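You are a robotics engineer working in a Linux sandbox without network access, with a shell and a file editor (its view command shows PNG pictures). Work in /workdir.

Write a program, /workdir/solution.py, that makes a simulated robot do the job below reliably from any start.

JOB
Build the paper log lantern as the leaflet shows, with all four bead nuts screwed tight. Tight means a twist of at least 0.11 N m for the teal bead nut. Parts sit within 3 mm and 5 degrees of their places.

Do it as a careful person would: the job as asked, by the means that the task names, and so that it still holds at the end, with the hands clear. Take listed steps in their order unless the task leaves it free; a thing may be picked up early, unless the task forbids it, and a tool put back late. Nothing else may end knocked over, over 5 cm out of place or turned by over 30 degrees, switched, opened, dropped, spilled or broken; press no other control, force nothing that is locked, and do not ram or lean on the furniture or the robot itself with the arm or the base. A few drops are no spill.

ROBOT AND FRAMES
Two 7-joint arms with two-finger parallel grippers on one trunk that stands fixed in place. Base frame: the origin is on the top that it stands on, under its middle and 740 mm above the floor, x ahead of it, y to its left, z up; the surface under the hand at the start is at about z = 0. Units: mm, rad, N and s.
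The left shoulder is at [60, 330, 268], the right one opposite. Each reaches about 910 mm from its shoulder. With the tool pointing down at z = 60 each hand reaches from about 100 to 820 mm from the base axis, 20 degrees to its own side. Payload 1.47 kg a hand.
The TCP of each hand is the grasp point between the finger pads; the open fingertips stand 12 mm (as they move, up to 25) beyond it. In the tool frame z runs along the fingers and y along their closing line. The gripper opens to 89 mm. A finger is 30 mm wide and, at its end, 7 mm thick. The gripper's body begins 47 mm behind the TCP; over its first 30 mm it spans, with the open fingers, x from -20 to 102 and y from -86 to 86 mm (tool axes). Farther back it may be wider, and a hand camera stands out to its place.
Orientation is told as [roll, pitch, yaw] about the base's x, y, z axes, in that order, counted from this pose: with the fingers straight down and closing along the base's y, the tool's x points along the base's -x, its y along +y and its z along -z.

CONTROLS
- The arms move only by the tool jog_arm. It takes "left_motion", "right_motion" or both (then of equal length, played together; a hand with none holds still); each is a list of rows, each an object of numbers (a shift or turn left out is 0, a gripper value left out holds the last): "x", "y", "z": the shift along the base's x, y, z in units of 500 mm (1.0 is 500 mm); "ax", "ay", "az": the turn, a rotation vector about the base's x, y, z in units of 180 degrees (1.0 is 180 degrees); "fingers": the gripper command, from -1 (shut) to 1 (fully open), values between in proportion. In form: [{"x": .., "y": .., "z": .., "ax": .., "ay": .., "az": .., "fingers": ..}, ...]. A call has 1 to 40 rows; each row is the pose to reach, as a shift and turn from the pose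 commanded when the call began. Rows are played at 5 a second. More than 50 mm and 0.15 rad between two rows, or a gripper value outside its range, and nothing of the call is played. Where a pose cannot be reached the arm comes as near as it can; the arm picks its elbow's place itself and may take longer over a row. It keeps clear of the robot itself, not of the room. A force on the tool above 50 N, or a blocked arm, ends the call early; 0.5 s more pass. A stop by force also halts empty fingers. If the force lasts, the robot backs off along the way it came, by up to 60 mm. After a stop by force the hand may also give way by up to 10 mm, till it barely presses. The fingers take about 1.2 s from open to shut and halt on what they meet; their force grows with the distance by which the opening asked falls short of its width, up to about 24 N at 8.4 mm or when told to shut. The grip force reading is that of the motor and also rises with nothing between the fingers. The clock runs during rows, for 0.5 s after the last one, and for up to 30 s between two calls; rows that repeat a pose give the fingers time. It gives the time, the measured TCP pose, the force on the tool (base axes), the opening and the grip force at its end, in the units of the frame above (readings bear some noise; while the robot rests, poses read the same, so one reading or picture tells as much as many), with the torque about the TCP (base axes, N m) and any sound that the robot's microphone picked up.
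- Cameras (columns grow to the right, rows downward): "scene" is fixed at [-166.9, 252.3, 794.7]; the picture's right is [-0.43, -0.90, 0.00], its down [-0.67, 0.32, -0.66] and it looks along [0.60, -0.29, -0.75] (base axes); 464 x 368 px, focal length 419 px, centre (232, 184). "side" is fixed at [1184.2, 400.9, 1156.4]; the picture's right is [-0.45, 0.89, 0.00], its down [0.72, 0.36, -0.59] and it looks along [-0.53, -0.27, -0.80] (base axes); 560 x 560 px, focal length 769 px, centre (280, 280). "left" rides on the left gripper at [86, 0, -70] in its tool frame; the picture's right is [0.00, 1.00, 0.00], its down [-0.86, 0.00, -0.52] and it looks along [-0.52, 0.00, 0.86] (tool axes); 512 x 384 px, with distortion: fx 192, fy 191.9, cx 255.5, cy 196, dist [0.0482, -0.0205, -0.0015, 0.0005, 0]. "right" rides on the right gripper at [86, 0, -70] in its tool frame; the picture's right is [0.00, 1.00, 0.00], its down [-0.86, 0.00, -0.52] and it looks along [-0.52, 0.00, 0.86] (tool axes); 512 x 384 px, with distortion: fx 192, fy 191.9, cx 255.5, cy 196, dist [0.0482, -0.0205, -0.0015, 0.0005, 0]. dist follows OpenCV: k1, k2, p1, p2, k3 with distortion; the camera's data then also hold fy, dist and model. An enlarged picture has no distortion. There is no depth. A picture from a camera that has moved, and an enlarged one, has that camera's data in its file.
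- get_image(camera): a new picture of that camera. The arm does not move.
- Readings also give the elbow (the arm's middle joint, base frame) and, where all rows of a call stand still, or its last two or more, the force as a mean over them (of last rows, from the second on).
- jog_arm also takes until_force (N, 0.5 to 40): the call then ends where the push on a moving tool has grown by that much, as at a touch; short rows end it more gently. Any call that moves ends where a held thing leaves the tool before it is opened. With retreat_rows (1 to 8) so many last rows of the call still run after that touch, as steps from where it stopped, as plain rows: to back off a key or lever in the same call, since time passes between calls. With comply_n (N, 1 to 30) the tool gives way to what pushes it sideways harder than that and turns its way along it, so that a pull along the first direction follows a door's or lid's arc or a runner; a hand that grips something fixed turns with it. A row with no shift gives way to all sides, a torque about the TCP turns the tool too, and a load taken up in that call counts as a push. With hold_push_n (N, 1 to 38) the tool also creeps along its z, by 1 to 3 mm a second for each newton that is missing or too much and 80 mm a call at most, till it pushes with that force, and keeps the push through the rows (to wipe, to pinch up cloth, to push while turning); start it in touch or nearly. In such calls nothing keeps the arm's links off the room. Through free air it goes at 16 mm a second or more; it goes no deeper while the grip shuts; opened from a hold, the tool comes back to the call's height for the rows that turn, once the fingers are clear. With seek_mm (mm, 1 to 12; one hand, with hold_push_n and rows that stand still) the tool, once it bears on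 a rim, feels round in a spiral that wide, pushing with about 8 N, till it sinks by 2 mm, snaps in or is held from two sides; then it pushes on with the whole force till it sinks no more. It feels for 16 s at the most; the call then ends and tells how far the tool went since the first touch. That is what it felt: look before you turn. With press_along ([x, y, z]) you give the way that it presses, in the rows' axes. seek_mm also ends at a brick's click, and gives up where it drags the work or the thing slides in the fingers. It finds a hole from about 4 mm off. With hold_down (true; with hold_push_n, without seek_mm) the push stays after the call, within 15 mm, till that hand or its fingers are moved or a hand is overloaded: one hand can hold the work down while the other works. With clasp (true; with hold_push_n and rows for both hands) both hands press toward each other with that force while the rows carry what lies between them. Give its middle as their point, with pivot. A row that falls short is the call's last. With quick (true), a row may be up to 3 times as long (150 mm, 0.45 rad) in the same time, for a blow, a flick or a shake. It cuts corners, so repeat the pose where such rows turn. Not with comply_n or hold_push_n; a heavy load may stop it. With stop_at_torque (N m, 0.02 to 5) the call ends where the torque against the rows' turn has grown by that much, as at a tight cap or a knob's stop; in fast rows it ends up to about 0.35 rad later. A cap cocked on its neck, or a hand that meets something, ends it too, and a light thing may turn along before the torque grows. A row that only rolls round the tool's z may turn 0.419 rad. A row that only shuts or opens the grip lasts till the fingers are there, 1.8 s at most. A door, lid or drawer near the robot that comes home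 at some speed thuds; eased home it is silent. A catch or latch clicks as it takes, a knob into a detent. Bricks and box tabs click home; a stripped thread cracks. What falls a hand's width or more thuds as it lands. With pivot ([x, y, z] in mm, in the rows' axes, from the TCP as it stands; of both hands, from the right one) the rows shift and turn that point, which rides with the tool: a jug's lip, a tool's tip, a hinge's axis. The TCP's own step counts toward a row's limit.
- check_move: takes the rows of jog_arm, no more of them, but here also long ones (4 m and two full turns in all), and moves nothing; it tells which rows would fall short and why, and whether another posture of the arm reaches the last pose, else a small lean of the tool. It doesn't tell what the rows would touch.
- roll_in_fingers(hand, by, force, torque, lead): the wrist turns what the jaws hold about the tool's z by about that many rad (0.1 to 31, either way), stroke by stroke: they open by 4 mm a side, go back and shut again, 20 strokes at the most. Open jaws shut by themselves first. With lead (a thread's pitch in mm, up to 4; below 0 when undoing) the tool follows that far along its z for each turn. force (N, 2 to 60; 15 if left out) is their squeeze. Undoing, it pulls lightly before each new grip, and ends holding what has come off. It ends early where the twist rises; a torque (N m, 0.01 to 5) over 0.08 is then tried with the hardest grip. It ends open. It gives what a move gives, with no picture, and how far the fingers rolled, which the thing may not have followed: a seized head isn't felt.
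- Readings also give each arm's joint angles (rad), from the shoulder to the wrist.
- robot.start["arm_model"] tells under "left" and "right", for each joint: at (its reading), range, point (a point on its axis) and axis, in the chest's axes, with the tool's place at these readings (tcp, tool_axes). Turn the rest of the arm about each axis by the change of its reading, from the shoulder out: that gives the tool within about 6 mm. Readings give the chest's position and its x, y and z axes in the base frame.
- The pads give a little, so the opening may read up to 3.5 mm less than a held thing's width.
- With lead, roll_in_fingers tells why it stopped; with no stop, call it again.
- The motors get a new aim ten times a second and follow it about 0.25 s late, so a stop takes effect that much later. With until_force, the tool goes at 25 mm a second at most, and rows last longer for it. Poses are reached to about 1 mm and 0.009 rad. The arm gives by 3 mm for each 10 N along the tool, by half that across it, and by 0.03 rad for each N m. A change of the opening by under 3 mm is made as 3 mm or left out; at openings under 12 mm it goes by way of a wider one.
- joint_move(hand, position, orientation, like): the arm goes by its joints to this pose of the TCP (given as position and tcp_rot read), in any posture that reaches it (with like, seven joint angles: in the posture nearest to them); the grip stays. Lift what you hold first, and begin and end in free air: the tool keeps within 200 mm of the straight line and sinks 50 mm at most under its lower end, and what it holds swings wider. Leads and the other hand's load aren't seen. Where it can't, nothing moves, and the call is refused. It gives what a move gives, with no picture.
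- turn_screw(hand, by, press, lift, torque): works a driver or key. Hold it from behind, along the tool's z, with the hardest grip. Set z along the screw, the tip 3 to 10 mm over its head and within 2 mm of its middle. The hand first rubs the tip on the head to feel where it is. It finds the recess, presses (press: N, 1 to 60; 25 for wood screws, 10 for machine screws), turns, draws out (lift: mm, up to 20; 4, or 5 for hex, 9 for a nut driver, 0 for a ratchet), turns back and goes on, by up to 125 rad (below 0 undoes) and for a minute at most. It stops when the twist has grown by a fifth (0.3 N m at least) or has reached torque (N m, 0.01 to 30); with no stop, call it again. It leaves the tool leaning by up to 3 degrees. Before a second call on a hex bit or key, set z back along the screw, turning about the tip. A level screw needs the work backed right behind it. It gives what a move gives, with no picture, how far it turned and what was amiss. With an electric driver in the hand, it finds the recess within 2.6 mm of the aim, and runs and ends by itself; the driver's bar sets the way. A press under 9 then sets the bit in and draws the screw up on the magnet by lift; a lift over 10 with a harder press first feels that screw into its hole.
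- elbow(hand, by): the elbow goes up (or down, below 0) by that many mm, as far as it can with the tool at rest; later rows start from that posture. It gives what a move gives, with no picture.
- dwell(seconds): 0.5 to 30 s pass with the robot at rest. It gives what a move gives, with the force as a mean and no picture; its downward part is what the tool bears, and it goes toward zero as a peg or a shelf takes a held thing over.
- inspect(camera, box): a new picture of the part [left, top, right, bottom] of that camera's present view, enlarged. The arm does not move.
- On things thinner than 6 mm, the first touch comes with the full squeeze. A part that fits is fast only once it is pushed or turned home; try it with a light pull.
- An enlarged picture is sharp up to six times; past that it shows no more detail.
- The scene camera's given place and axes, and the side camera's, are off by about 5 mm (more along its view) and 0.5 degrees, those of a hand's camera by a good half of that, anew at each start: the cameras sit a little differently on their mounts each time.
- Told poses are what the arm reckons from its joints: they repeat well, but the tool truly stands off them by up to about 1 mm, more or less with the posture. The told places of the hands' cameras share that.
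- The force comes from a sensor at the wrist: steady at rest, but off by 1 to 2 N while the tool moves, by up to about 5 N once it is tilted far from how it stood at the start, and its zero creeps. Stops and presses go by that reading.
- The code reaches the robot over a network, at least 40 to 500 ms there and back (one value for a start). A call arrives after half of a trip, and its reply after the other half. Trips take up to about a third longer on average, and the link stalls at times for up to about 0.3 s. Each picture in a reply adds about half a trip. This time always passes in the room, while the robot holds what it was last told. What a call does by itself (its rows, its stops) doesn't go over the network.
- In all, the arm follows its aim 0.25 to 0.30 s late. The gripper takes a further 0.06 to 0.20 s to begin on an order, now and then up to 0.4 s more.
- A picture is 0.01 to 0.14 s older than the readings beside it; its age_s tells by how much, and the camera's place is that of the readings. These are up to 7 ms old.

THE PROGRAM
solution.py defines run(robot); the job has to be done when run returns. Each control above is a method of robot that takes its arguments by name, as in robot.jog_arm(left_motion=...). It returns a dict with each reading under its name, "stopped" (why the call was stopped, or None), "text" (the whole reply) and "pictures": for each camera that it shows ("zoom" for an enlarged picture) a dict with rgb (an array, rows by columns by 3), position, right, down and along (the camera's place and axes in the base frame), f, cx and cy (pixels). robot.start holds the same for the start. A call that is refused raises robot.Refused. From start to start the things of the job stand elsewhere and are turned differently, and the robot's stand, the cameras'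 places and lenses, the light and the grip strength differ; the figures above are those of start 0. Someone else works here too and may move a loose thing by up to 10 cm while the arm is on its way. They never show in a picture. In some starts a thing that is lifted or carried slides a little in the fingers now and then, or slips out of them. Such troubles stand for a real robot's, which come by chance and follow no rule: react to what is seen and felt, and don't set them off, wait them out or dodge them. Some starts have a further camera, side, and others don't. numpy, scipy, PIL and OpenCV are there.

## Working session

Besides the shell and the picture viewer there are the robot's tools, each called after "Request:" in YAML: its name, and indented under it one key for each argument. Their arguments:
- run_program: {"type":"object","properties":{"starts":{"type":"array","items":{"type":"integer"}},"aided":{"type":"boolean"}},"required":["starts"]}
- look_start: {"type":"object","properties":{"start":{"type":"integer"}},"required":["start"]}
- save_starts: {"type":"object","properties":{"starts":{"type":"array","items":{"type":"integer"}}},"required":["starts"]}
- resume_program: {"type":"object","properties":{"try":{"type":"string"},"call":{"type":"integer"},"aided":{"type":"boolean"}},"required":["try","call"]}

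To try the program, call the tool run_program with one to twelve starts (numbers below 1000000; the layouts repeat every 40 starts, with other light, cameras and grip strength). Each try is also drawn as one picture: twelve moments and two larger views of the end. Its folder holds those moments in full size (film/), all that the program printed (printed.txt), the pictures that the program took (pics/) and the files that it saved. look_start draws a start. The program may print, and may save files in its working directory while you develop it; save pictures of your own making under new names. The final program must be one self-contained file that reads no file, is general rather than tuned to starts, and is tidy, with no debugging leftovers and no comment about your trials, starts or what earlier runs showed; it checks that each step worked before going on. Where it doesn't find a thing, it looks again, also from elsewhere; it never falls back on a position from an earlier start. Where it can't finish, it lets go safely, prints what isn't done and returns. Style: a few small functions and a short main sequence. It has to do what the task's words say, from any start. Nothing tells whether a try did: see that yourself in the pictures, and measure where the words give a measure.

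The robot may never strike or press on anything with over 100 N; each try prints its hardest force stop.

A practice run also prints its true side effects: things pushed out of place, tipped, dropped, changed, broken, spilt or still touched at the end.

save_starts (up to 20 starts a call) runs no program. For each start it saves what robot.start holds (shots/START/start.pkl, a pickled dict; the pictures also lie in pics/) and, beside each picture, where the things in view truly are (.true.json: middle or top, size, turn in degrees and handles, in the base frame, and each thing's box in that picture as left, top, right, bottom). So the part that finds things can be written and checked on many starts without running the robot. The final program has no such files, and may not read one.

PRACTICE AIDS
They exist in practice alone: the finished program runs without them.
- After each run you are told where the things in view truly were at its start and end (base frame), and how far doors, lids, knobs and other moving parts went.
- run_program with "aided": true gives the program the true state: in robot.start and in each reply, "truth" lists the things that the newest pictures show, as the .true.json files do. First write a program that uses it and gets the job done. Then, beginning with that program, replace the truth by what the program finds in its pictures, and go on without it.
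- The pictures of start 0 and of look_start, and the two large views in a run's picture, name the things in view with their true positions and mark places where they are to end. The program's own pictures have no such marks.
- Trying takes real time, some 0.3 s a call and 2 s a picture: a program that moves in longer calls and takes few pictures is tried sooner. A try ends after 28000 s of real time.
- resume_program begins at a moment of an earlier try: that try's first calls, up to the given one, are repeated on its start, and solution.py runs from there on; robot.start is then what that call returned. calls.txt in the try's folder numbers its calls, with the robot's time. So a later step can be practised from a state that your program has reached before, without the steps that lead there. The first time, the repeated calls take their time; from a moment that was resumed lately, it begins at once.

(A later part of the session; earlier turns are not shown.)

```bash
cd /workdir && wc -l src/*.py && cat src/10_geom.py src/20_shapes.py src/30_fit.py
```

```text
   51 src/10_geom.py
   70 src/20_shapes.py
  142 src/30_fit.py
  102 src/35_spot.py
   69 src/40_chain.py
   95 src/45_body.py
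  112 src/50_arm.py
  161 src/60_plan.py
  208 src/70_look.py
  152 src/80_work.py
  230 src/85_build.py
 1392 total
import cv2
import numpy as np
from scipy.optimize import least_squares
from scipy.spatial.transform import Rotation

# ---------------------------------------------------------------- poses (4 x 4, mm and rad)

DOWN = np.diag([-1.0, 1.0, -1.0, 1.0])      # the tool with its fingers straight down


def pose(position=(0, 0, 0), turn=(0, 0, 0)):
    T = np.eye(4)
    T[:3, :3], T[:3, 3] = Rotation.from_rotvec(turn).as_matrix(), position
    return T


def flat(x, y, z=0.0, yaw=0.0):
    return pose((x, y, z), (0, 0, yaw))


def shifted(T, x=0.0, y=0.0, z=0.0):
    return pose((x, y, z)) @ T


def apply(T, points):
    return points @ np.swapaxes(T[..., :3, :3], -1, -2) + T[..., None, :3, 3]


def yaw_of(T):
    return np.arctan2(T[1, 0], T[0, 0])


def tilt_of(T):
    return np.arccos(min(1.0, abs(T[2, 2])))


def difference(A, B):
    """The shift and the turn, in base axes, that lead from pose A to pose B."""
    return B[:3, 3] - A[:3, 3], Rotation.from_matrix(B[:3, :3] @ A[:3, :3].T).as_rotvec()


def apart(A, B):
    return np.linalg.norm(A[:2, 3] - B[:2, 3])


def outside(a, b):
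    """The signed distance from a corner, given the signed distances from its two sides."""
    return np.hypot(np.maximum(a, 0), np.maximum(b, 0)) + np.minimum(np.maximum(a, b), 0)


inv = np.linalg.inv


# ---------------------------------------------------------------- shapes, as convex point clouds

def ring(radius, z, x=0.0, y=0.0, n=24):
    a = np.arange(n) * 2 * np.pi / n
    return np.stack([x + radius * np.cos(a), y + radius * np.sin(a), np.full(n, float(z))], 1)


def lathe(profile, x=0.0, y=0.0, n=24):
    return np.vstack([ring(radius, z, x, y, n) for radius, z in profile])


def block(xs, ys, zs):
    return np.array([[x, y, z] for x in xs for y in ys for z in zs], float)


def bar(radius, xs, ys, zs):
    """A bar along x with rounded edges, whose middles run through ys and zs."""
    return (block(xs, ys, zs)[:, None] + ring(radius, 0, n=20)[:, [2, 0, 1]]).reshape(-1, 3)


PITCH = 47.0        # from the middle to a rod or a hole
PLATE = 14.0        # thickness of the base
ROD_TOP = 95.0
LOG = 16.0          # height of a log
FRAME = 6.0         # thickness of the top frame
CORNERS = [(PITCH, PITCH), (-PITCH, -PITCH), (-PITCH, PITCH), (PITCH, -PITCH)]
LOG_BODY = np.vstack([bar(6.1, (-62.8, 62.8), (-2.8, 2.8), (6.1, 9.9)), bar(4.9, (-64, 64), (-2.8, 2.8), (6.1, 9.9))])
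HANDLE = [bar(5.6, (-26, 26), [0], [52])] + [lathe([(5.6, FRAME), (5.6, 42)], x, n=12) for x in (-38, 38)]
RODS = [lathe([(2.6, PLATE), (2.6, ROD_TOP - 1.5), (1.8, ROD_TOP)], x, y, 16) for x, y in CORNERS]

SOLIDS = {
    "base": [np.vstack([block((-66, 66), (-66, 66), (0, PLATE - 1)), block((-65, 65), (-65, 65), [PLATE])])] + RODS,
    "frame": [block((-64, 64), (-64, 64), (0, FRAME))] + HANDLE,
    "shade": [lathe([(27, 0), (27, 59)], n=48)],
    "gold": [LOG_BODY],
    "brown": [LOG_BODY],
    "light": [lathe([(19, 0), (19, 15.7)]), lathe([(2.2, 16), (4.6, 22.7), (0.5, 35)], n=12)],
    "nut": [lathe([(12.6, 0), (12.6, 13), (11.7, 15), (9.9, 18), (6.5, 20.5), (2, 22)])],
}
HOLES = [ring(3.55, LOG - 0.4, x) for x in (-PITCH, PITCH)]
MARKS = {
    "base": [ring(23.6, PLATE + 3)],
    "frame": [ring(3.7, FRAME, x, y) for x, y in CORNERS] + [ring(22, FRAME)],
    "shade": [ring(23.9, 59, n=48)],
    "gold": HOLES,
    "brown": HOLES,
    "light": [],
    "nut": [],
}


def tip_depth(opening):
    """How far the fingertips stand beyond the TCP."""
    return np.sqrt(55.0 ** 2 - (opening / 2 - 8.5) ** 2) - 30.0


def finger_boxes(opening):
    """Pad, backing, knuckle and link of both fingers, as x, y and z spans in the tool frame."""
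    y, tip = opening / 2, tip_depth(opening)
    one = [((-16, 16), (y, y + 7), (tip - 39, tip)),
           ((-8, 8), (y, y + 14), (tip - 45, tip - 8)),
           ((-14, 14), (y + 2, y + 19), (tip - 72, tip - 39)),
           ((-8, 8), (y + 15, y + 36), (tip - 80, tip - 48)),
           ((-8, 8), (y + 25, y + 48), (tip - 100, tip - 58))]
    return one + [(xs, (-ys[1], -ys[0]), zs) for xs, ys, zs in one]


PALM = ((-21, 30), (-52, 52), (-75, -47))


# ---------------------------------------------------------------- pictures and edge fitting

class View:
    """A picture with its camera. mount corrects the told place of the camera, in the camera's own frame."""

    def __init__(self, picture, mount=np.eye(4)):
        self.rgb = picture["rgb"]
        self.focal = np.array([picture["f"], picture.get("fy", picture["f"])])
        self.centre = np.array([picture["cx"], picture["cy"]])
        self.dist = picture.get("dist")
        self.told = np.eye(4)
        self.told[:3] = np.stack([picture[k] for k in ("right", "down", "along", "position")], 1)
        self.mount = mount
        self.hiding = []        # convex clouds that stand in front of everything
        self.others = []        # convex clouds that hide what is lower than they are

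    @property
    def camera(self):
        return self.told @ self.mount

    def project(self, points, camera=None):
        camera = self.camera if camera is None else camera
        local = (points - camera[:3, 3]) @ camera[:3, :3]
        xy = local[..., :2] / np.maximum(local[..., 2:], 1.0)
        if self.dist is not None:
            k1, k2, p1, p2, k3 = self.dist
            x, y, r2 = xy[..., 0], xy[..., 1], np.minimum((xy ** 2).sum(-1), 3.2)
            gain = 1 + r2 * (k1 + r2 * (k2 + r2 * k3))
            xy = np.stack([x * gain + p2 * r2, y * gain + p1 * r2], -1) + \
                2 * xy * np.clip(p1 * y + p2 * x, -0.02, 0.02)[..., None]
        return np.clip(xy * self.focal + self.centre, -9000, 9000)

    def contains(self, uv, border=1):
        return ((uv > border) & (uv < np.array(self.rgb.shape[1::-1]) - 1 - border)).all(-1)

    def sample(self, image, uv):
        return cv2.remap(image, uv.astype(np.float32), None, cv2.INTER_LINEAR)

    def cover(self, clouds, grow=2):
        """A picture of the greatest height of the clouds that cover each pixel."""
        heights = np.full(self.rgb.shape[:2], -99, np.float32)
        for cloud in sorted(clouds, key=lambda c: c[:, 2].max()):
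            hull = cv2.convexHull(self.project(cloud).round().astype(np.int32))
            cv2.fillConvexPoly(heights, hull, float(cloud[:, 2].max()))
        return cv2.dilate(heights, np.ones((2 * grow + 1,) * 2))


def outline(view, cloud, T, count):
    """Points of a convex cloud (own frame) along its outline in the view, with the outward normals there."""
    uv = view.project(apply(T, cloud))
    loop = cv2.convexHull(uv.astype(np.float32), returnPoints=False).ravel()
    loop = np.r_[loop, loop[0]]
    steps = np.diff(uv[loop], axis=0)
    along = np.r_[0, np.cumsum(np.linalg.norm(np.diff(cloud[loop], axis=0), axis=1))]
    at = (np.arange(count) + 0.5) * along[-1] / count
    points = np.stack([np.interp(at, along, cloud[loop, k]) for k in range(3)], 1)
    normals = steps[np.searchsorted(along, at) - 1][:, ::-1] * (1, -1)
    return points, normals / (np.linalg.norm(normals, axis=1, keepdims=True) + 1e-9)


def edge_profiles(view, pieces, T, reach):
    """For the visible outline points: the strength of a colour edge at each distance (mm) across the outline."""
    points, normals = map(np.vstack, zip(*[outline(view, piece, T, 48) for piece in pieces]))
    world = apply(T, points[None])[0]
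    uv = view.project(world)
    seen = view.contains(uv, 4)
    u, v = np.where(seen[:, None], uv, 0).round().astype(int).T
    seen &= view.cover(view.hiding, 3)[v, u] < -90
    seen &= view.cover(view.others)[v, u] < world[:, 2] + 3
    points, normals, world, uv = points[seen], normals[seen], world[seen], uv[seen]
    scale = view.focal[0] / ((world - view.camera[:3, 3]) @ view.camera[:3, 2])
    offsets = np.arange(-reach - 0.4, reach + 0.5, 0.2)
    if not len(points):
        return points, normals, uv, scale, np.zeros((0, len(offsets) - 4))
    colour = 1.6 * np.log(cv2.GaussianBlur(view.rgb.astype(np.float32), (0, 0), 0.8) + 120)
    colour = 2.5 * colour - 1.5 * colour.mean(2, keepdims=True)
    strip = view.sample(colour, uv[:, None] + (scale[:, None] * offsets)[..., None] * normals[:, None])
    strength = np.linalg.norm(strip[:, 4:] + strip[:, 3:-1] - strip[:, 1:-3] - strip[:, :-4], axis=2)
    return points, normals, uv, scale, strength * np.maximum(1, 5 / scale)[:, None]


def search_edges(view, pieces, T, reach, turn):
    """The level shift and turn of the pose that puts most of the outline on edges."""
    points, normals, uv, scale, strength = edge_profiles(view, pieces, T, 2 * reach)
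    if len(points) < 10:
        return T
    strength = cv2.blur(strength / (strength + 0.3), (3, 1))
    units = [shifted(T, x=1), shifted(T, y=1), T @ flat(0, 0, 0, 0.01)]
    slopes = np.stack([((view.project(apply(U, points)) - uv) * normals).sum(1) / scale for U in units])
    line = np.linspace(-reach, reach, int(3 * reach) | 1)
    grid = block(line, line, np.linspace(-turn, turn, int(turn * 200) | 1) * 100 * (turn > 0))
    index = np.clip(((grid @ slopes + 2 * reach) / 0.2).round().astype(int), 0, strength.shape[1] - 1)
    x, y, yaw = grid[strength[np.arange(len(points)), index].sum(1).argmax()]
    return shifted(T, x, y) @ flat(0, 0, 0, yaw / 100)


def match_edges(view, pieces, T, reach):
    """The clearest edge near each outline point, and the share of points that have one."""
    points, normals, uv, scale, strength = edge_profiles(view, pieces, T, reach)
    offsets = np.arange(strength.shape[1]) * 0.2 - reach
    peaks = (strength[:, 1:-1] >= strength[:, :-2]) & (strength[:, 1:-1] >= strength[:, 2:])
    best = (peaks * (strength * np.exp(-0.5 * (offsets / reach) ** 2))[:, 1:-1]).argmax(1) + 1
    before, peak, after = (strength[np.arange(len(best)), best + k] for k in (-1, 0, 1))
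    good = (peak > 0.12) & (peak >= before) & (peak >= after)
    found = offsets[best] + 0.1 * (after - before) / (2 * peak - before - after + 1e-6)
    uv = uv + (found * scale)[:, None] * normals
    return points[good], normals[good] / scale[good, None], uv[good], len(points)


def fit(views, pieces, starts, spread, mount_spread=(), windows=(2.5, 1.5, 1.2)):
    """Fit the pose of a shape to the edges in the views, and the camera's mount too if it has a spread.
    starts tells where each view shows the shape; spread, how far it may be from there along and about its axes.
    Gives the pose and the share of the outline that lies on edges."""
    spread, first, first_mount = np.r_[spread, mount_spread], starts[0], views[0].mount
    x = np.zeros(len(spread))

    def unpack(x):
        step = np.r_[x * spread, np.zeros(6)]
        return first @ pose(step[:3], step[3:6]), first_mount @ pose(step[6:9], step[9:12])

    def misses(x):
        T, mount = unpack(x)
        return np.concatenate([((view.project(apply(T, points), view.told @ mount) - uv) * normals).sum(1)
                               for view, (points, normals, uv, _) in zip(views, matches)])

    for window in windows:
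        matches = [match_edges(view, pieces, start, window) for view, start in zip(views, starts)]
        for _ in range(3):
            weights = 1 / np.hypot(window / 5, misses(x)) / 2
            x = least_squares(lambda x: np.r_[misses(x) * weights, x], x, method="lm", max_nfev=60).x
        T, mount = unpack(x)
        starts = [T] * len(views)
        for view in views:
            view.mount = mount
    return T, (np.abs(misses(x)) < 0.5).sum() / max(20, sum(match[3] for match in matches))


LYING = (5, 5, 0.01, 1e-4, 1e-4, 0.1)       # spread of a part that lies flat on something
ROUND = (5, 5, 0.01, 1e-4, 1e-4, 1e-4)
MOUNT = (3, 3, 3, 0.008, 0.008, 0.008)
```

```bash
cd /workdir && cat src/35_spot.py src/40_chain.py src/45_body.py src/50_arm.py
```

```text
# ---------------------------------------------------------------- spotting things by colour and size

COLOURS = {     # log of red over green, of green over blue, and of the brightness, all against the table
    "table": (0, 0, -0.1), "black": (0, 0, -1.6), "light": (0.02, 0.05, 0.4), "base": (0.26, 0.22, -0.2),
    "brown": (0.3, 0.38, -0.2), "frame": (0.15, 0.28, 0.2), "gold": (0.21, 0.8, 0.15), "shade": (0.7, -0.07, -0.5),
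    "inside": (0.5, 0, -1.4), "nut": (-0.55, -0.01, -0.1)}
FOOTPRINTS = {  # two heights at which to look, half length, half width, rounding, number of turns to try
    "base": ((3, 12), 66, 66, 0, 12), "frame": ((1, 5), 64, 64, 0, 24), "shade": ((3, 57), 27, 27, 27, 1),
    "gold": ((6, 10), 64, 9, 0, 24), "brown": ((6, 10), 64, 9, 0, 24), "light": ((15, 16), 19, 19, 19, 1),
    "nut": ((3, 14), 13, 13, 13, 1), "lantern": ((0, 14), 66, 66, 0, 12)}
ALIKE = {"base": ("base", "brown"), "brown": ("base", "brown"), "frame": ("frame", "gold"),
         "shade": ("shade", "inside"), "light": ("light", "frame"), "lantern": tuple(COLOURS)[1:]}
LEAN = 0.477    # of the leaflet
PANELS = {42: (-153, -30, 125), 122: (-153, -51, 51, 153), 210: (-153, -51, 51, 153)}    # its pictures, row by row


class Chart:
    """A square of the table, on which views are laid out as if seen from above."""

    def __init__(self, middle, half, step):
        self.step, line = step, np.arange(-half, half + 1, step)
        self.xy = np.stack(np.meshgrid(middle[0] + line, middle[1] + line), -1)

    def holds(self, points):
        return ((points[:, :2] > self.xy[0, 0] + 15) & (points[:, :2] < self.xy[-1, -1] - 15)).all()

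    def colours(self, view, z):
        """The colour of each cell against the table's, and whether the view shows the cell."""
        points = np.dstack([self.xy, np.full(self.xy.shape[:2], z)])
        uv = view.project(points)
        seen = view.contains(uv) & (view.sample(view.cover(view.hiding), uv) <= -99)
        seen &= (points - view.camera[:3, 3]) @ view.camera[:3, 2] > 20
        logs = np.log(view.sample(view.rgb, uv).astype(np.float32) + 8)
        colour = np.dstack([logs[..., 0] - logs[..., 1], logs[..., 1] - logs[..., 2], logs.max(2)])
        plain = seen & (np.abs(colour[..., :2]).max(2) < 0.14) & (colour[..., 2] > 4.1)
        if plain.sum() < 50:
            return colour, seen & False
        colour -= np.median(colour[plain], 0)
        weight, size = (plain & (np.abs(colour[..., 2]) < 0.3)).astype(np.float32), (int(130 / self.step),) * 2
        colour[..., 2] -= cv2.blur(colour[..., 2] * weight, size) / (cv2.blur(weight, size) + 0.05)
        return colour, seen

    def matches(self, view, z, names):
        """The cells whose nearest colour is one of the named, and the cells that the view shows."""
        colour, seen = self.colours(view, z)
        misses = (colour[:, :, None] - np.float32(list(COLOURS.values()))) ** 2 @ np.float32((1, 1, 0.2))
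        return seen & np.isin(misses.argmin(2), [list(COLOURS).index(name) for name in names]), seen

    def stencil(self, half, yaw):
        """The coordinates, in a frame turned by yaw, of the cells round a cell."""
        line = np.arange(-(half // self.step), half // self.step + 1) * self.step
        x, y = np.meshgrid(line, line)
        return x * np.cos(yaw) + y * np.sin(yaw), y * np.cos(yaw) - x * np.sin(yaw)


def average(image, mask):
    return cv2.filter2D(image.astype(np.float32), -1, mask / np.float32(mask.sum()), borderType=cv2.BORDER_CONSTANT)


def spot(view, kind, chart, least=0.6):
    """The places, with their scores, where a view shows the colour and size of a kind of part."""
    heights, length, width, rounding, turns = FOOTPRINTS[kind]
    (low, seen), (high, seen_high) = (chart.matches(view, z, ALIKE.get(kind, [kind])) for z in heights)
    mine, hidden = low & high, ~(seen & seen_high)
    handle = chart.matches(view, 53, ["gold"])[0] if kind == "frame" else None
    yaws, scores = np.arange(turns) * np.pi / 24, []
    for yaw in yaws:
        x, y = chart.stencil(np.hypot(length, width) + 20, yaw)
        out = outside(np.abs(x) - length + rounding, np.abs(y) - width + rounding) - rounding
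        score = average(mine, out < -1.5) - average(mine + 0.4 * hidden, (out > 3) & (out < 13))
        if kind == "frame":
            score += 0.1 * average(handle, (np.abs(x) < 32) & (np.abs(y) < 6))
        scores.append(cv2.GaussianBlur(score, (0, 0), 2 / chart.step))
    scores = np.array(scores)
    best, found = scores.max(0), []
    while best.max() > least and len(found) < 8:
        cell = np.unravel_index(best.argmax(), best.shape)
        found.append((flat(*chart.xy[cell], 0, yaws[scores[:, cell[0], cell[1]].argmax()]), best[cell]))
        local = np.abs((chart.xy - chart.xy[cell]) @ found[-1][0][:2, :2])
        best[(local[..., 0] < length + width) & (local[..., 1] < 2 * width + 6)] = 0
    return found


def spot_leaflet(views, chart):
    """The pose of the middle of the leaflet's lower edge (y to the back) that best fits its rows of pictures."""
    yaws = np.arange(72) * np.pi / 36
    scores = np.zeros((len(yaws),) + chart.xy.shape[:2])
    for row, columns in PANELS.items():
        ink, paper = 0, 0
        for view in views:
            colour, seen = chart.colours(view, row * np.cos(LEAN))
            warmth = colour[..., 0] + colour[..., 1]
            ink = ink + seen * np.clip((warmth - 0.08) / 0.08, -1, 1)
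            paper = paper - 1.0 * (seen & (warmth > 0.08))
        for k, yaw in enumerate(yaws):
            x, y = chart.stencil(250, yaw)
            off, on_row = np.abs(x[..., None] - columns).min(2), np.abs(y - row * np.sin(LEAN)) < 7
            scores[k] += average(ink, on_row & (off < 22)) + 2 * average(paper, on_row & (off > 38) & (np.abs(x) < 225))
    k, row, column = np.unravel_index(scores.argmax(), scores.shape)
    return flat(*chart.xy[row, column], 0, yaws[k]), scores.max()


# ---------------------------------------------------------------- the arm's kinematics

class Chain:
    """Forward and inverse kinematics of one arm, for many postures at a time."""

    def __init__(self, model, chest):
        self.limits = np.array(model["range"])
        self.points, self.axes = np.array(model["point"]) + chest, np.array(model["axis"])
        self.axes /= np.linalg.norm(self.axes, axis=1, keepdims=True)
        tool = np.eye(4)
        tool[:3] = np.c_[Rotation.from_matrix(np.transpose(model["tool_axes"])).as_matrix(), model["tcp"] + chest]
        upright = self.links(-np.array([model["at"]]))[0]
        self.points = apply(upright, self.points[:, None])[:, 0]
        self.axes = np.einsum("jab,jb->ja", upright[:, :3, :3], self.axes)
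        self.home = upright[6] @ tool
        self.shoulder = self.points[0]
        self.signs = np.sign(self.axes.sum(1))

    def links(self, q):
        """How each link is displaced from the upright arm: N x 7 poses."""
        turns = Rotation.from_rotvec((q[..., None] * self.axes).reshape(-1, 3)).as_matrix().reshape(-1, 7, 3, 3)
        T = np.tile(np.eye(4), (len(q), 7, 1, 1))
        T[..., :3, :3], T[..., :3, 3] = turns, self.points - (turns @ self.points[..., None])[..., 0]
        for j in range(1, 7):
            T[:, j] = T[:, j - 1] @ T[:, j]
        return T

    def tool(self, q):
        return self.links(q)[:, 6] @ self.home

    def solve(self, goals, q, rounds=25):
        """The postures nearest to q that reach the goals, and which of them do."""
        for _ in range(rounds):
            links = self.links(q)
            tool = links[:, 6] @ self.home
            turn = Rotation.from_matrix(goals[:, :3, :3] @ tool[:, :3, :3].transpose(0, 2, 1)).as_rotvec()
            error = np.c_[(goals[:, :3, 3] - tool[:, :3, 3]) / 300, turn]
            axes = np.einsum("njab,jb->nja", links[..., :3, :3], self.axes)
            arms = (tool[:, None, :3, 3] - apply(links, self.points[:, None])[:, :, 0]) / 300
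            J = np.concatenate([np.cross(axes, arms), axes], 2)
            step = (J @ np.linalg.solve(J.transpose(0, 2, 1) @ J + 2e-3 * np.eye(6), error[..., None]))[..., 0]
            q = q + step / np.maximum(1, np.abs(step).max(1, keepdims=True) / 0.4)
        return q, np.linalg.norm(error, axis=1) < 2e-3

    def postures(self, goals, swing):
        """Elbow-up postures for the goals, with the elbow swung sideways by swing, and which of them exist."""
        wrist = goals[:, :3, 3] - 247 * goals[:, :3, 2] - self.shoulder
        heading, reach = np.arctan2(wrist[:, 1], wrist[:, 0]), np.hypot(wrist[:, 0], wrist[:, 1]) - 76
        span = np.clip(np.hypot(reach, wrist[:, 2]), 140, 635)
        upper = np.arctan2(reach, wrist[:, 2]) - np.arccos((span ** 2 - 34600) / (595 * span)) - 0.18
        bend = 3.54 - np.arccos((211900 - span ** 2) / 209100)
        lean = np.arctan2(goals[:, 0, 2] * np.cos(heading) + goals[:, 1, 2] * np.sin(heading), -goals[:, 2, 2])
        spin = np.arctan2(goals[:, 1, 0], goals[:, 0, 0]) - heading
        q = np.stack([heading + swing, upper, -swing + 0 * upper, bend, 0 * upper,
                      np.pi - upper - bend - lean, -spin], 1) * self.signs
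        q, found = self.solve(goals, q)
        q[:, ::2] = (q[:, ::2] + np.pi) % (2 * np.pi) - np.pi
        return q, found & (self.room(q) > 0.08)

    def raised(self, first, last, reach):
        """The posture with these first and last joints that holds the tool high and upright, reach from the shoulder."""
        q = self.postures((flat(self.shoulder[0] + reach, self.shoulder[1], 420) @ DOWN)[None], 0.0)[0][0]
        return np.r_[first, q[1:6], last]

    def room(self, q):
        """How far the joints are from their ends, the stretched elbow counting as one."""
        return np.minimum(np.minimum(q - self.limits[:, 0], self.limits[:, 1] - q).min(1), q[:, 3] - 0.6)


# ---------------------------------------------------------------- keeping clear: the robot as balls, things as boxes

ARM_BALLS = np.array([      # link, middle (upright right arm, from its shoulder) and radius
    (0, 0, -10, 0, 54), (1, 0, 35, 0, 52), (1, 0, 70, 0, 52), (1, 0, 85, 60, 42), (1, 0, 60, 120, 47),
    (1, 0, 10, 160, 52), (1, 0, 0, 200, 48), (2, 10, 0, 240, 50), (2, 52, 20, 293, 50), (3, 52, -50, 293, 50),
    (3, 20, -65, 340, 44), (3, -25, -20, 385, 48), (3, -25, 0, 420, 46), (4, -25, 0, 470, 46),
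    (4, -25, -35, 515, 36), (4, -25, -70, 560, 30), (4, -25, -85, 600, 28), (4, -25, -62, 635, 44),
    (5, -25, 10, 635, 46), (5, -60, 10, 650, 46), (5, -101, 0, 650, 44), (5, -101, 0, 690, 44)], float)
HAND_BALLS = np.array(      # middle (tool frame) and radius
    [(5, y, z, 29) for y in (-28, 0, 28) for z in (-72, -105)] +
    [(0, -15, -140, 42), (0, 15, -140, 42), (0, 0, -170, 42), (-42, 0, -90, 20), (-42, 0, -112, 20),
     (94, 0, -84, 26), (68, 0, -103, 18), (44, 0, -118, 18)], float)


def fill(spans, radius):
    """Balls that fill a box."""
    lines = [np.linspace(low + radius, high - radius, max(1, round((high - low) / radius / 1.8)))
             for low, high in spans]
    middles = block(*lines)
    return np.c_[middles, np.full(len(middles), radius * 1.1)]


def hand_balls(opening):
    fingers = [fill(spans, min(high - low for low, high in spans) / 2) for spans in finger_boxes(opening)]
    return np.vstack(fingers + [HAND_BALLS])


def carried(T, balls):
    middles = apply(T, balls[:, :3])
    return np.concatenate([middles, np.broadcast_to(balls[:, 3:], middles.shape[:-1] + (1,))], -1)


def arm_balls(chain, q):
    upright = ARM_BALLS[:, 1:4] * (1, -np.sign(chain.shoulder[1]), 1) + chain.shoulder
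    middles = apply(chain.links(q)[:, ARM_BALLS[:, 0].astype(int)], upright[:, None])[:, :, 0]
    return np.concatenate([middles, np.broadcast_to(ARM_BALLS[:, 4:], middles.shape[:-1] + (1,))], -1)


def post(start, end, radius):
    """A row of balls."""
    middles = np.linspace(start, end, int(np.linalg.norm(np.subtract(end, start)) / radius) + 2)
    return np.c_[middles, np.full(len(middles), radius)]


def box(T, spans, rounding=0.0):
    """An obstacle: the inverse pose of its middle, its half sizes, the radius of its upright edges, its top."""
    return inv(T @ pose(np.mean(spans, 1))), np.ptp(spans, axis=1) / 2, rounding, apply(T, block(*spans))[:, 2].max()


def drum(T, radius, low, high):
    return box(T, ((-radius, radius), (-radius, radius), (low, high)), radius)


def bulk(kind, T):
    """The obstacles that a part makes."""
    if kind == "base":
        return [box(T, ((-66, 66), (-66, 66), (0, PLATE)))] + [drum(T @ flat(*xy), 3, 0, ROD_TOP) for xy in CORNERS]
    if kind == "frame":
        return [box(T, ((-64, 64), (-64, 64), (0, FRAME))), box(T, ((-44, 44), (-6, 6), (0, 58)), 6)]
    if kind in ("gold", "brown"):
        return [box(T, ((-64, 64), (-9, 9), (0, LOG)))]
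    return [drum(T, piece[:, 0].max(), 0, piece[:, 2].max()) for piece in SOLIDS[kind]]


def room_bulk(leaflet):
    """The leaflet, the table, the walls and what stands in the back corners."""
    return [box(leaflet @ pose(turn=(-LEAN, 0, 0)), ((-230, 230), (-12, 60), (0, 322))),
            box(leaflet, ((-230, 230), (120, 220), (0, 288))),
            box(leaflet, ((-2000, 2000), (-2000, 2000), (-200, -10))),
            box(leaflet, ((-2000, 2000), (190, 2000), (0, 2000))),
            box(leaflet, ((-2000, -780), (-2000, 2000), (0, 2000))),
            box(leaflet, ((-650, -440), (60, 220), (0, 200))), box(leaflet, ((460, 650), (70, 220), (0, 100)))]


MAST = [drum(flat(-5, 0), 50, 0, 90), box(flat(0, 0), ((-107, 72), (-27, 27), (88, 108)), 25),
        drum(pose((-8, 0, 100), (0, -0.25, 0)), 20, 0, 900)]
MAST_BALLS = np.vstack([post((-5, 0, 20), (-5, 0, 60), 52), post((-80, 0, 98), (50, 0, 98), 28),
                        post((-8, 0, 100), (-160, 0, 700), 22)])


def clearance(balls, boxes):
    """The least gap, up to 50 mm, between a set of balls and the boxes, for each set."""
    least, bottoms = np.full(balls.shape[:-1], 50.0), balls[..., 2] - balls[..., 3]
    for into, half, rounding, top in boxes:
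        low = bottoms < top + 25
        x, y, z = (np.abs(apply(into, balls[low][:, :3])) - half + (rounding, rounding, 0)).T
        least[low] = np.minimum(least[low], outside(outside(x, y) - rounding, z) - balls[low][:, 3])
    return least.min(-1)


def ball_clearance(balls, others):
    between = np.linalg.norm(balls[..., None, :3] - others[:, :3], axis=-1)
    return (between - balls[..., 3:] - others[:, 3]).min((-1, -2))


# ---------------------------------------------------------------- driving an arm

UNKNOWN = np.eye(4)


class Trouble(Exception):
    """A step went otherwise than planned."""


class Arm:
    def __init__(self, robot, name, readings):
        self.robot, self.name, self.readings = robot, name, readings
        self.chain = Chain(readings["arm_model"][name], np.array(readings["chest position"]))
        self.column = post(self.chain.shoulder * (1, 1, 0) + (0, 0, 15), self.chain.shoulder, 58)
        self.lens = View(readings["pictures"][name])
        self.camera_in_tool = inv(self.tool) @ self.lens.told
        self.mount = UNKNOWN        # correction to the told place of the camera
        self.aim = self.tool        # the pose last commanded
        self.held = None            # the part in the fingers, in the tool's frame
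        self.resting = self.q       # the posture in which the arm waits

    def reading(self, key):
        return np.array(self.readings[self.name + "_" + key])

    @property
    def tool(self):
        turn = Rotation.from_euler("xyz", self.reading("tcp_rot")).as_rotvec()
        return pose(self.reading("position"), turn) @ DOWN

    @property
    def q(self):
        return self.reading("joint angles")

    @property
    def spin(self):
        """The last joint's angle, counted about the tool's z."""
        return self.q[6] * self.chain.signs[6]

    @property
    def opening(self):
        return float(self.reading("grip_width"))

    def balls(self, q):
        return np.vstack([self.column, arm_balls(self.chain, q[None])[0],
                          carried(self.chain.tool(q[None])[0], hand_balls(self.opening))])

    def is_at(self, goal, distance, angle):
        shift, turn = difference(self.tool, goal)
        return np.linalg.norm(shift) < distance and np.linalg.norm(turn) < angle

    def call(self, control, goal, **arguments):
        """Run a control that is to end at the goal. Tells whether it did."""
        try:
            reply = getattr(self.robot, control)(**arguments)
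        except self.robot.Refused as refusal:
            raise Trouble(f"{control} was refused: {refusal}")
        self.readings.update(reply)
        TRACE(self, control, arguments, reply)
        there = not reply["stopped"] and self.is_at(goal, 4, 0.04)
        self.aim = goal if there else self.tool
        return there

    def play(self, shift, turn, count, rest=0, fingers=None, **options):
        """Make a shift and a turn in so many rows, and stay for some more."""
        whole, count = np.r_[shift / 500, turn / np.pi], min(int(count) + 1, 40 - rest)
        rows = [dict(zip(("x", "y", "z", "ax", "ay", "az"), (whole * min(k / count, 1)).tolist()))
                for k in range(1, count + rest + 1)]
        if fingers is not None:
            rows[0]["fingers"] = float(np.clip(fingers / 44.35 - 1, -1, 1))
        goal = pose(self.aim[:3, 3] + shift, turn)
        goal[:3, :3] = goal[:3, :3] @ self.aim[:3, :3]
        return self.call("jog_arm", goal, **{self.name + "_motion": rows}, **options)

    def jog(self, goal, step=25.0, **options):
        """Go straight to a pose, step mm a row."""
        shift, turn = difference(self.aim, goal)
        return self.play(shift, turn, max(np.linalg.norm(shift) / step, np.linalg.norm(turn) / 0.13), **options)

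    def roll(self, angle, step=0.4, **options):
        """Turn about the tool's z, step rad a row."""
        return self.play(np.zeros(3), self.aim[:3, 2] * angle, abs(angle) / step, **options)

    def move(self, goal, step=25.0, **options):
        if not self.jog(goal, step, **options):
            raise Trouble(f"the hand did not get to its place ({self.readings['stopped']})")

    def fingers(self, opening):
        self.jog(self.aim, rest=1, fingers=opening)

    def swing_to(self, q):
        """Go by the joints to a posture."""
        goal = self.chain.tool(q[None])[0]
        angles = Rotation.from_matrix((goal @ DOWN)[:3, :3]).as_euler("xyz")
        if not self.call("joint_move", goal, hand=self.name, position=goal[:3, 3].tolist(),
                         orientation=angles.tolist(), like=q.tolist()):
            raise Trouble(f"the arm did not get to its place ({self.readings['stopped']})")

    def in_own_view(self):
        """The parts of the hand that its camera sees."""
        return [apply(self.tool, block(*spans)) for spans in finger_boxes(self.opening) + [PALM]]

    def look(self, points):
        """A picture from the hand's camera, enlarged round the points."""
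        uv = self.lens.project(points, self.tool @ self.camera_in_tool)
        low, high = np.clip(uv.min(0) - 14, 0, (420, 310)), np.minimum(uv.max(0) + 14, (511, 383))
        box = np.r_[low, np.maximum(high, low + 30)].round().tolist()
        self.readings.update(self.robot.inspect(camera=self.name, box=box))
        view = View(self.readings["pictures"]["zoom"], self.mount)
        view.hiding = self.in_own_view()
        return view
```

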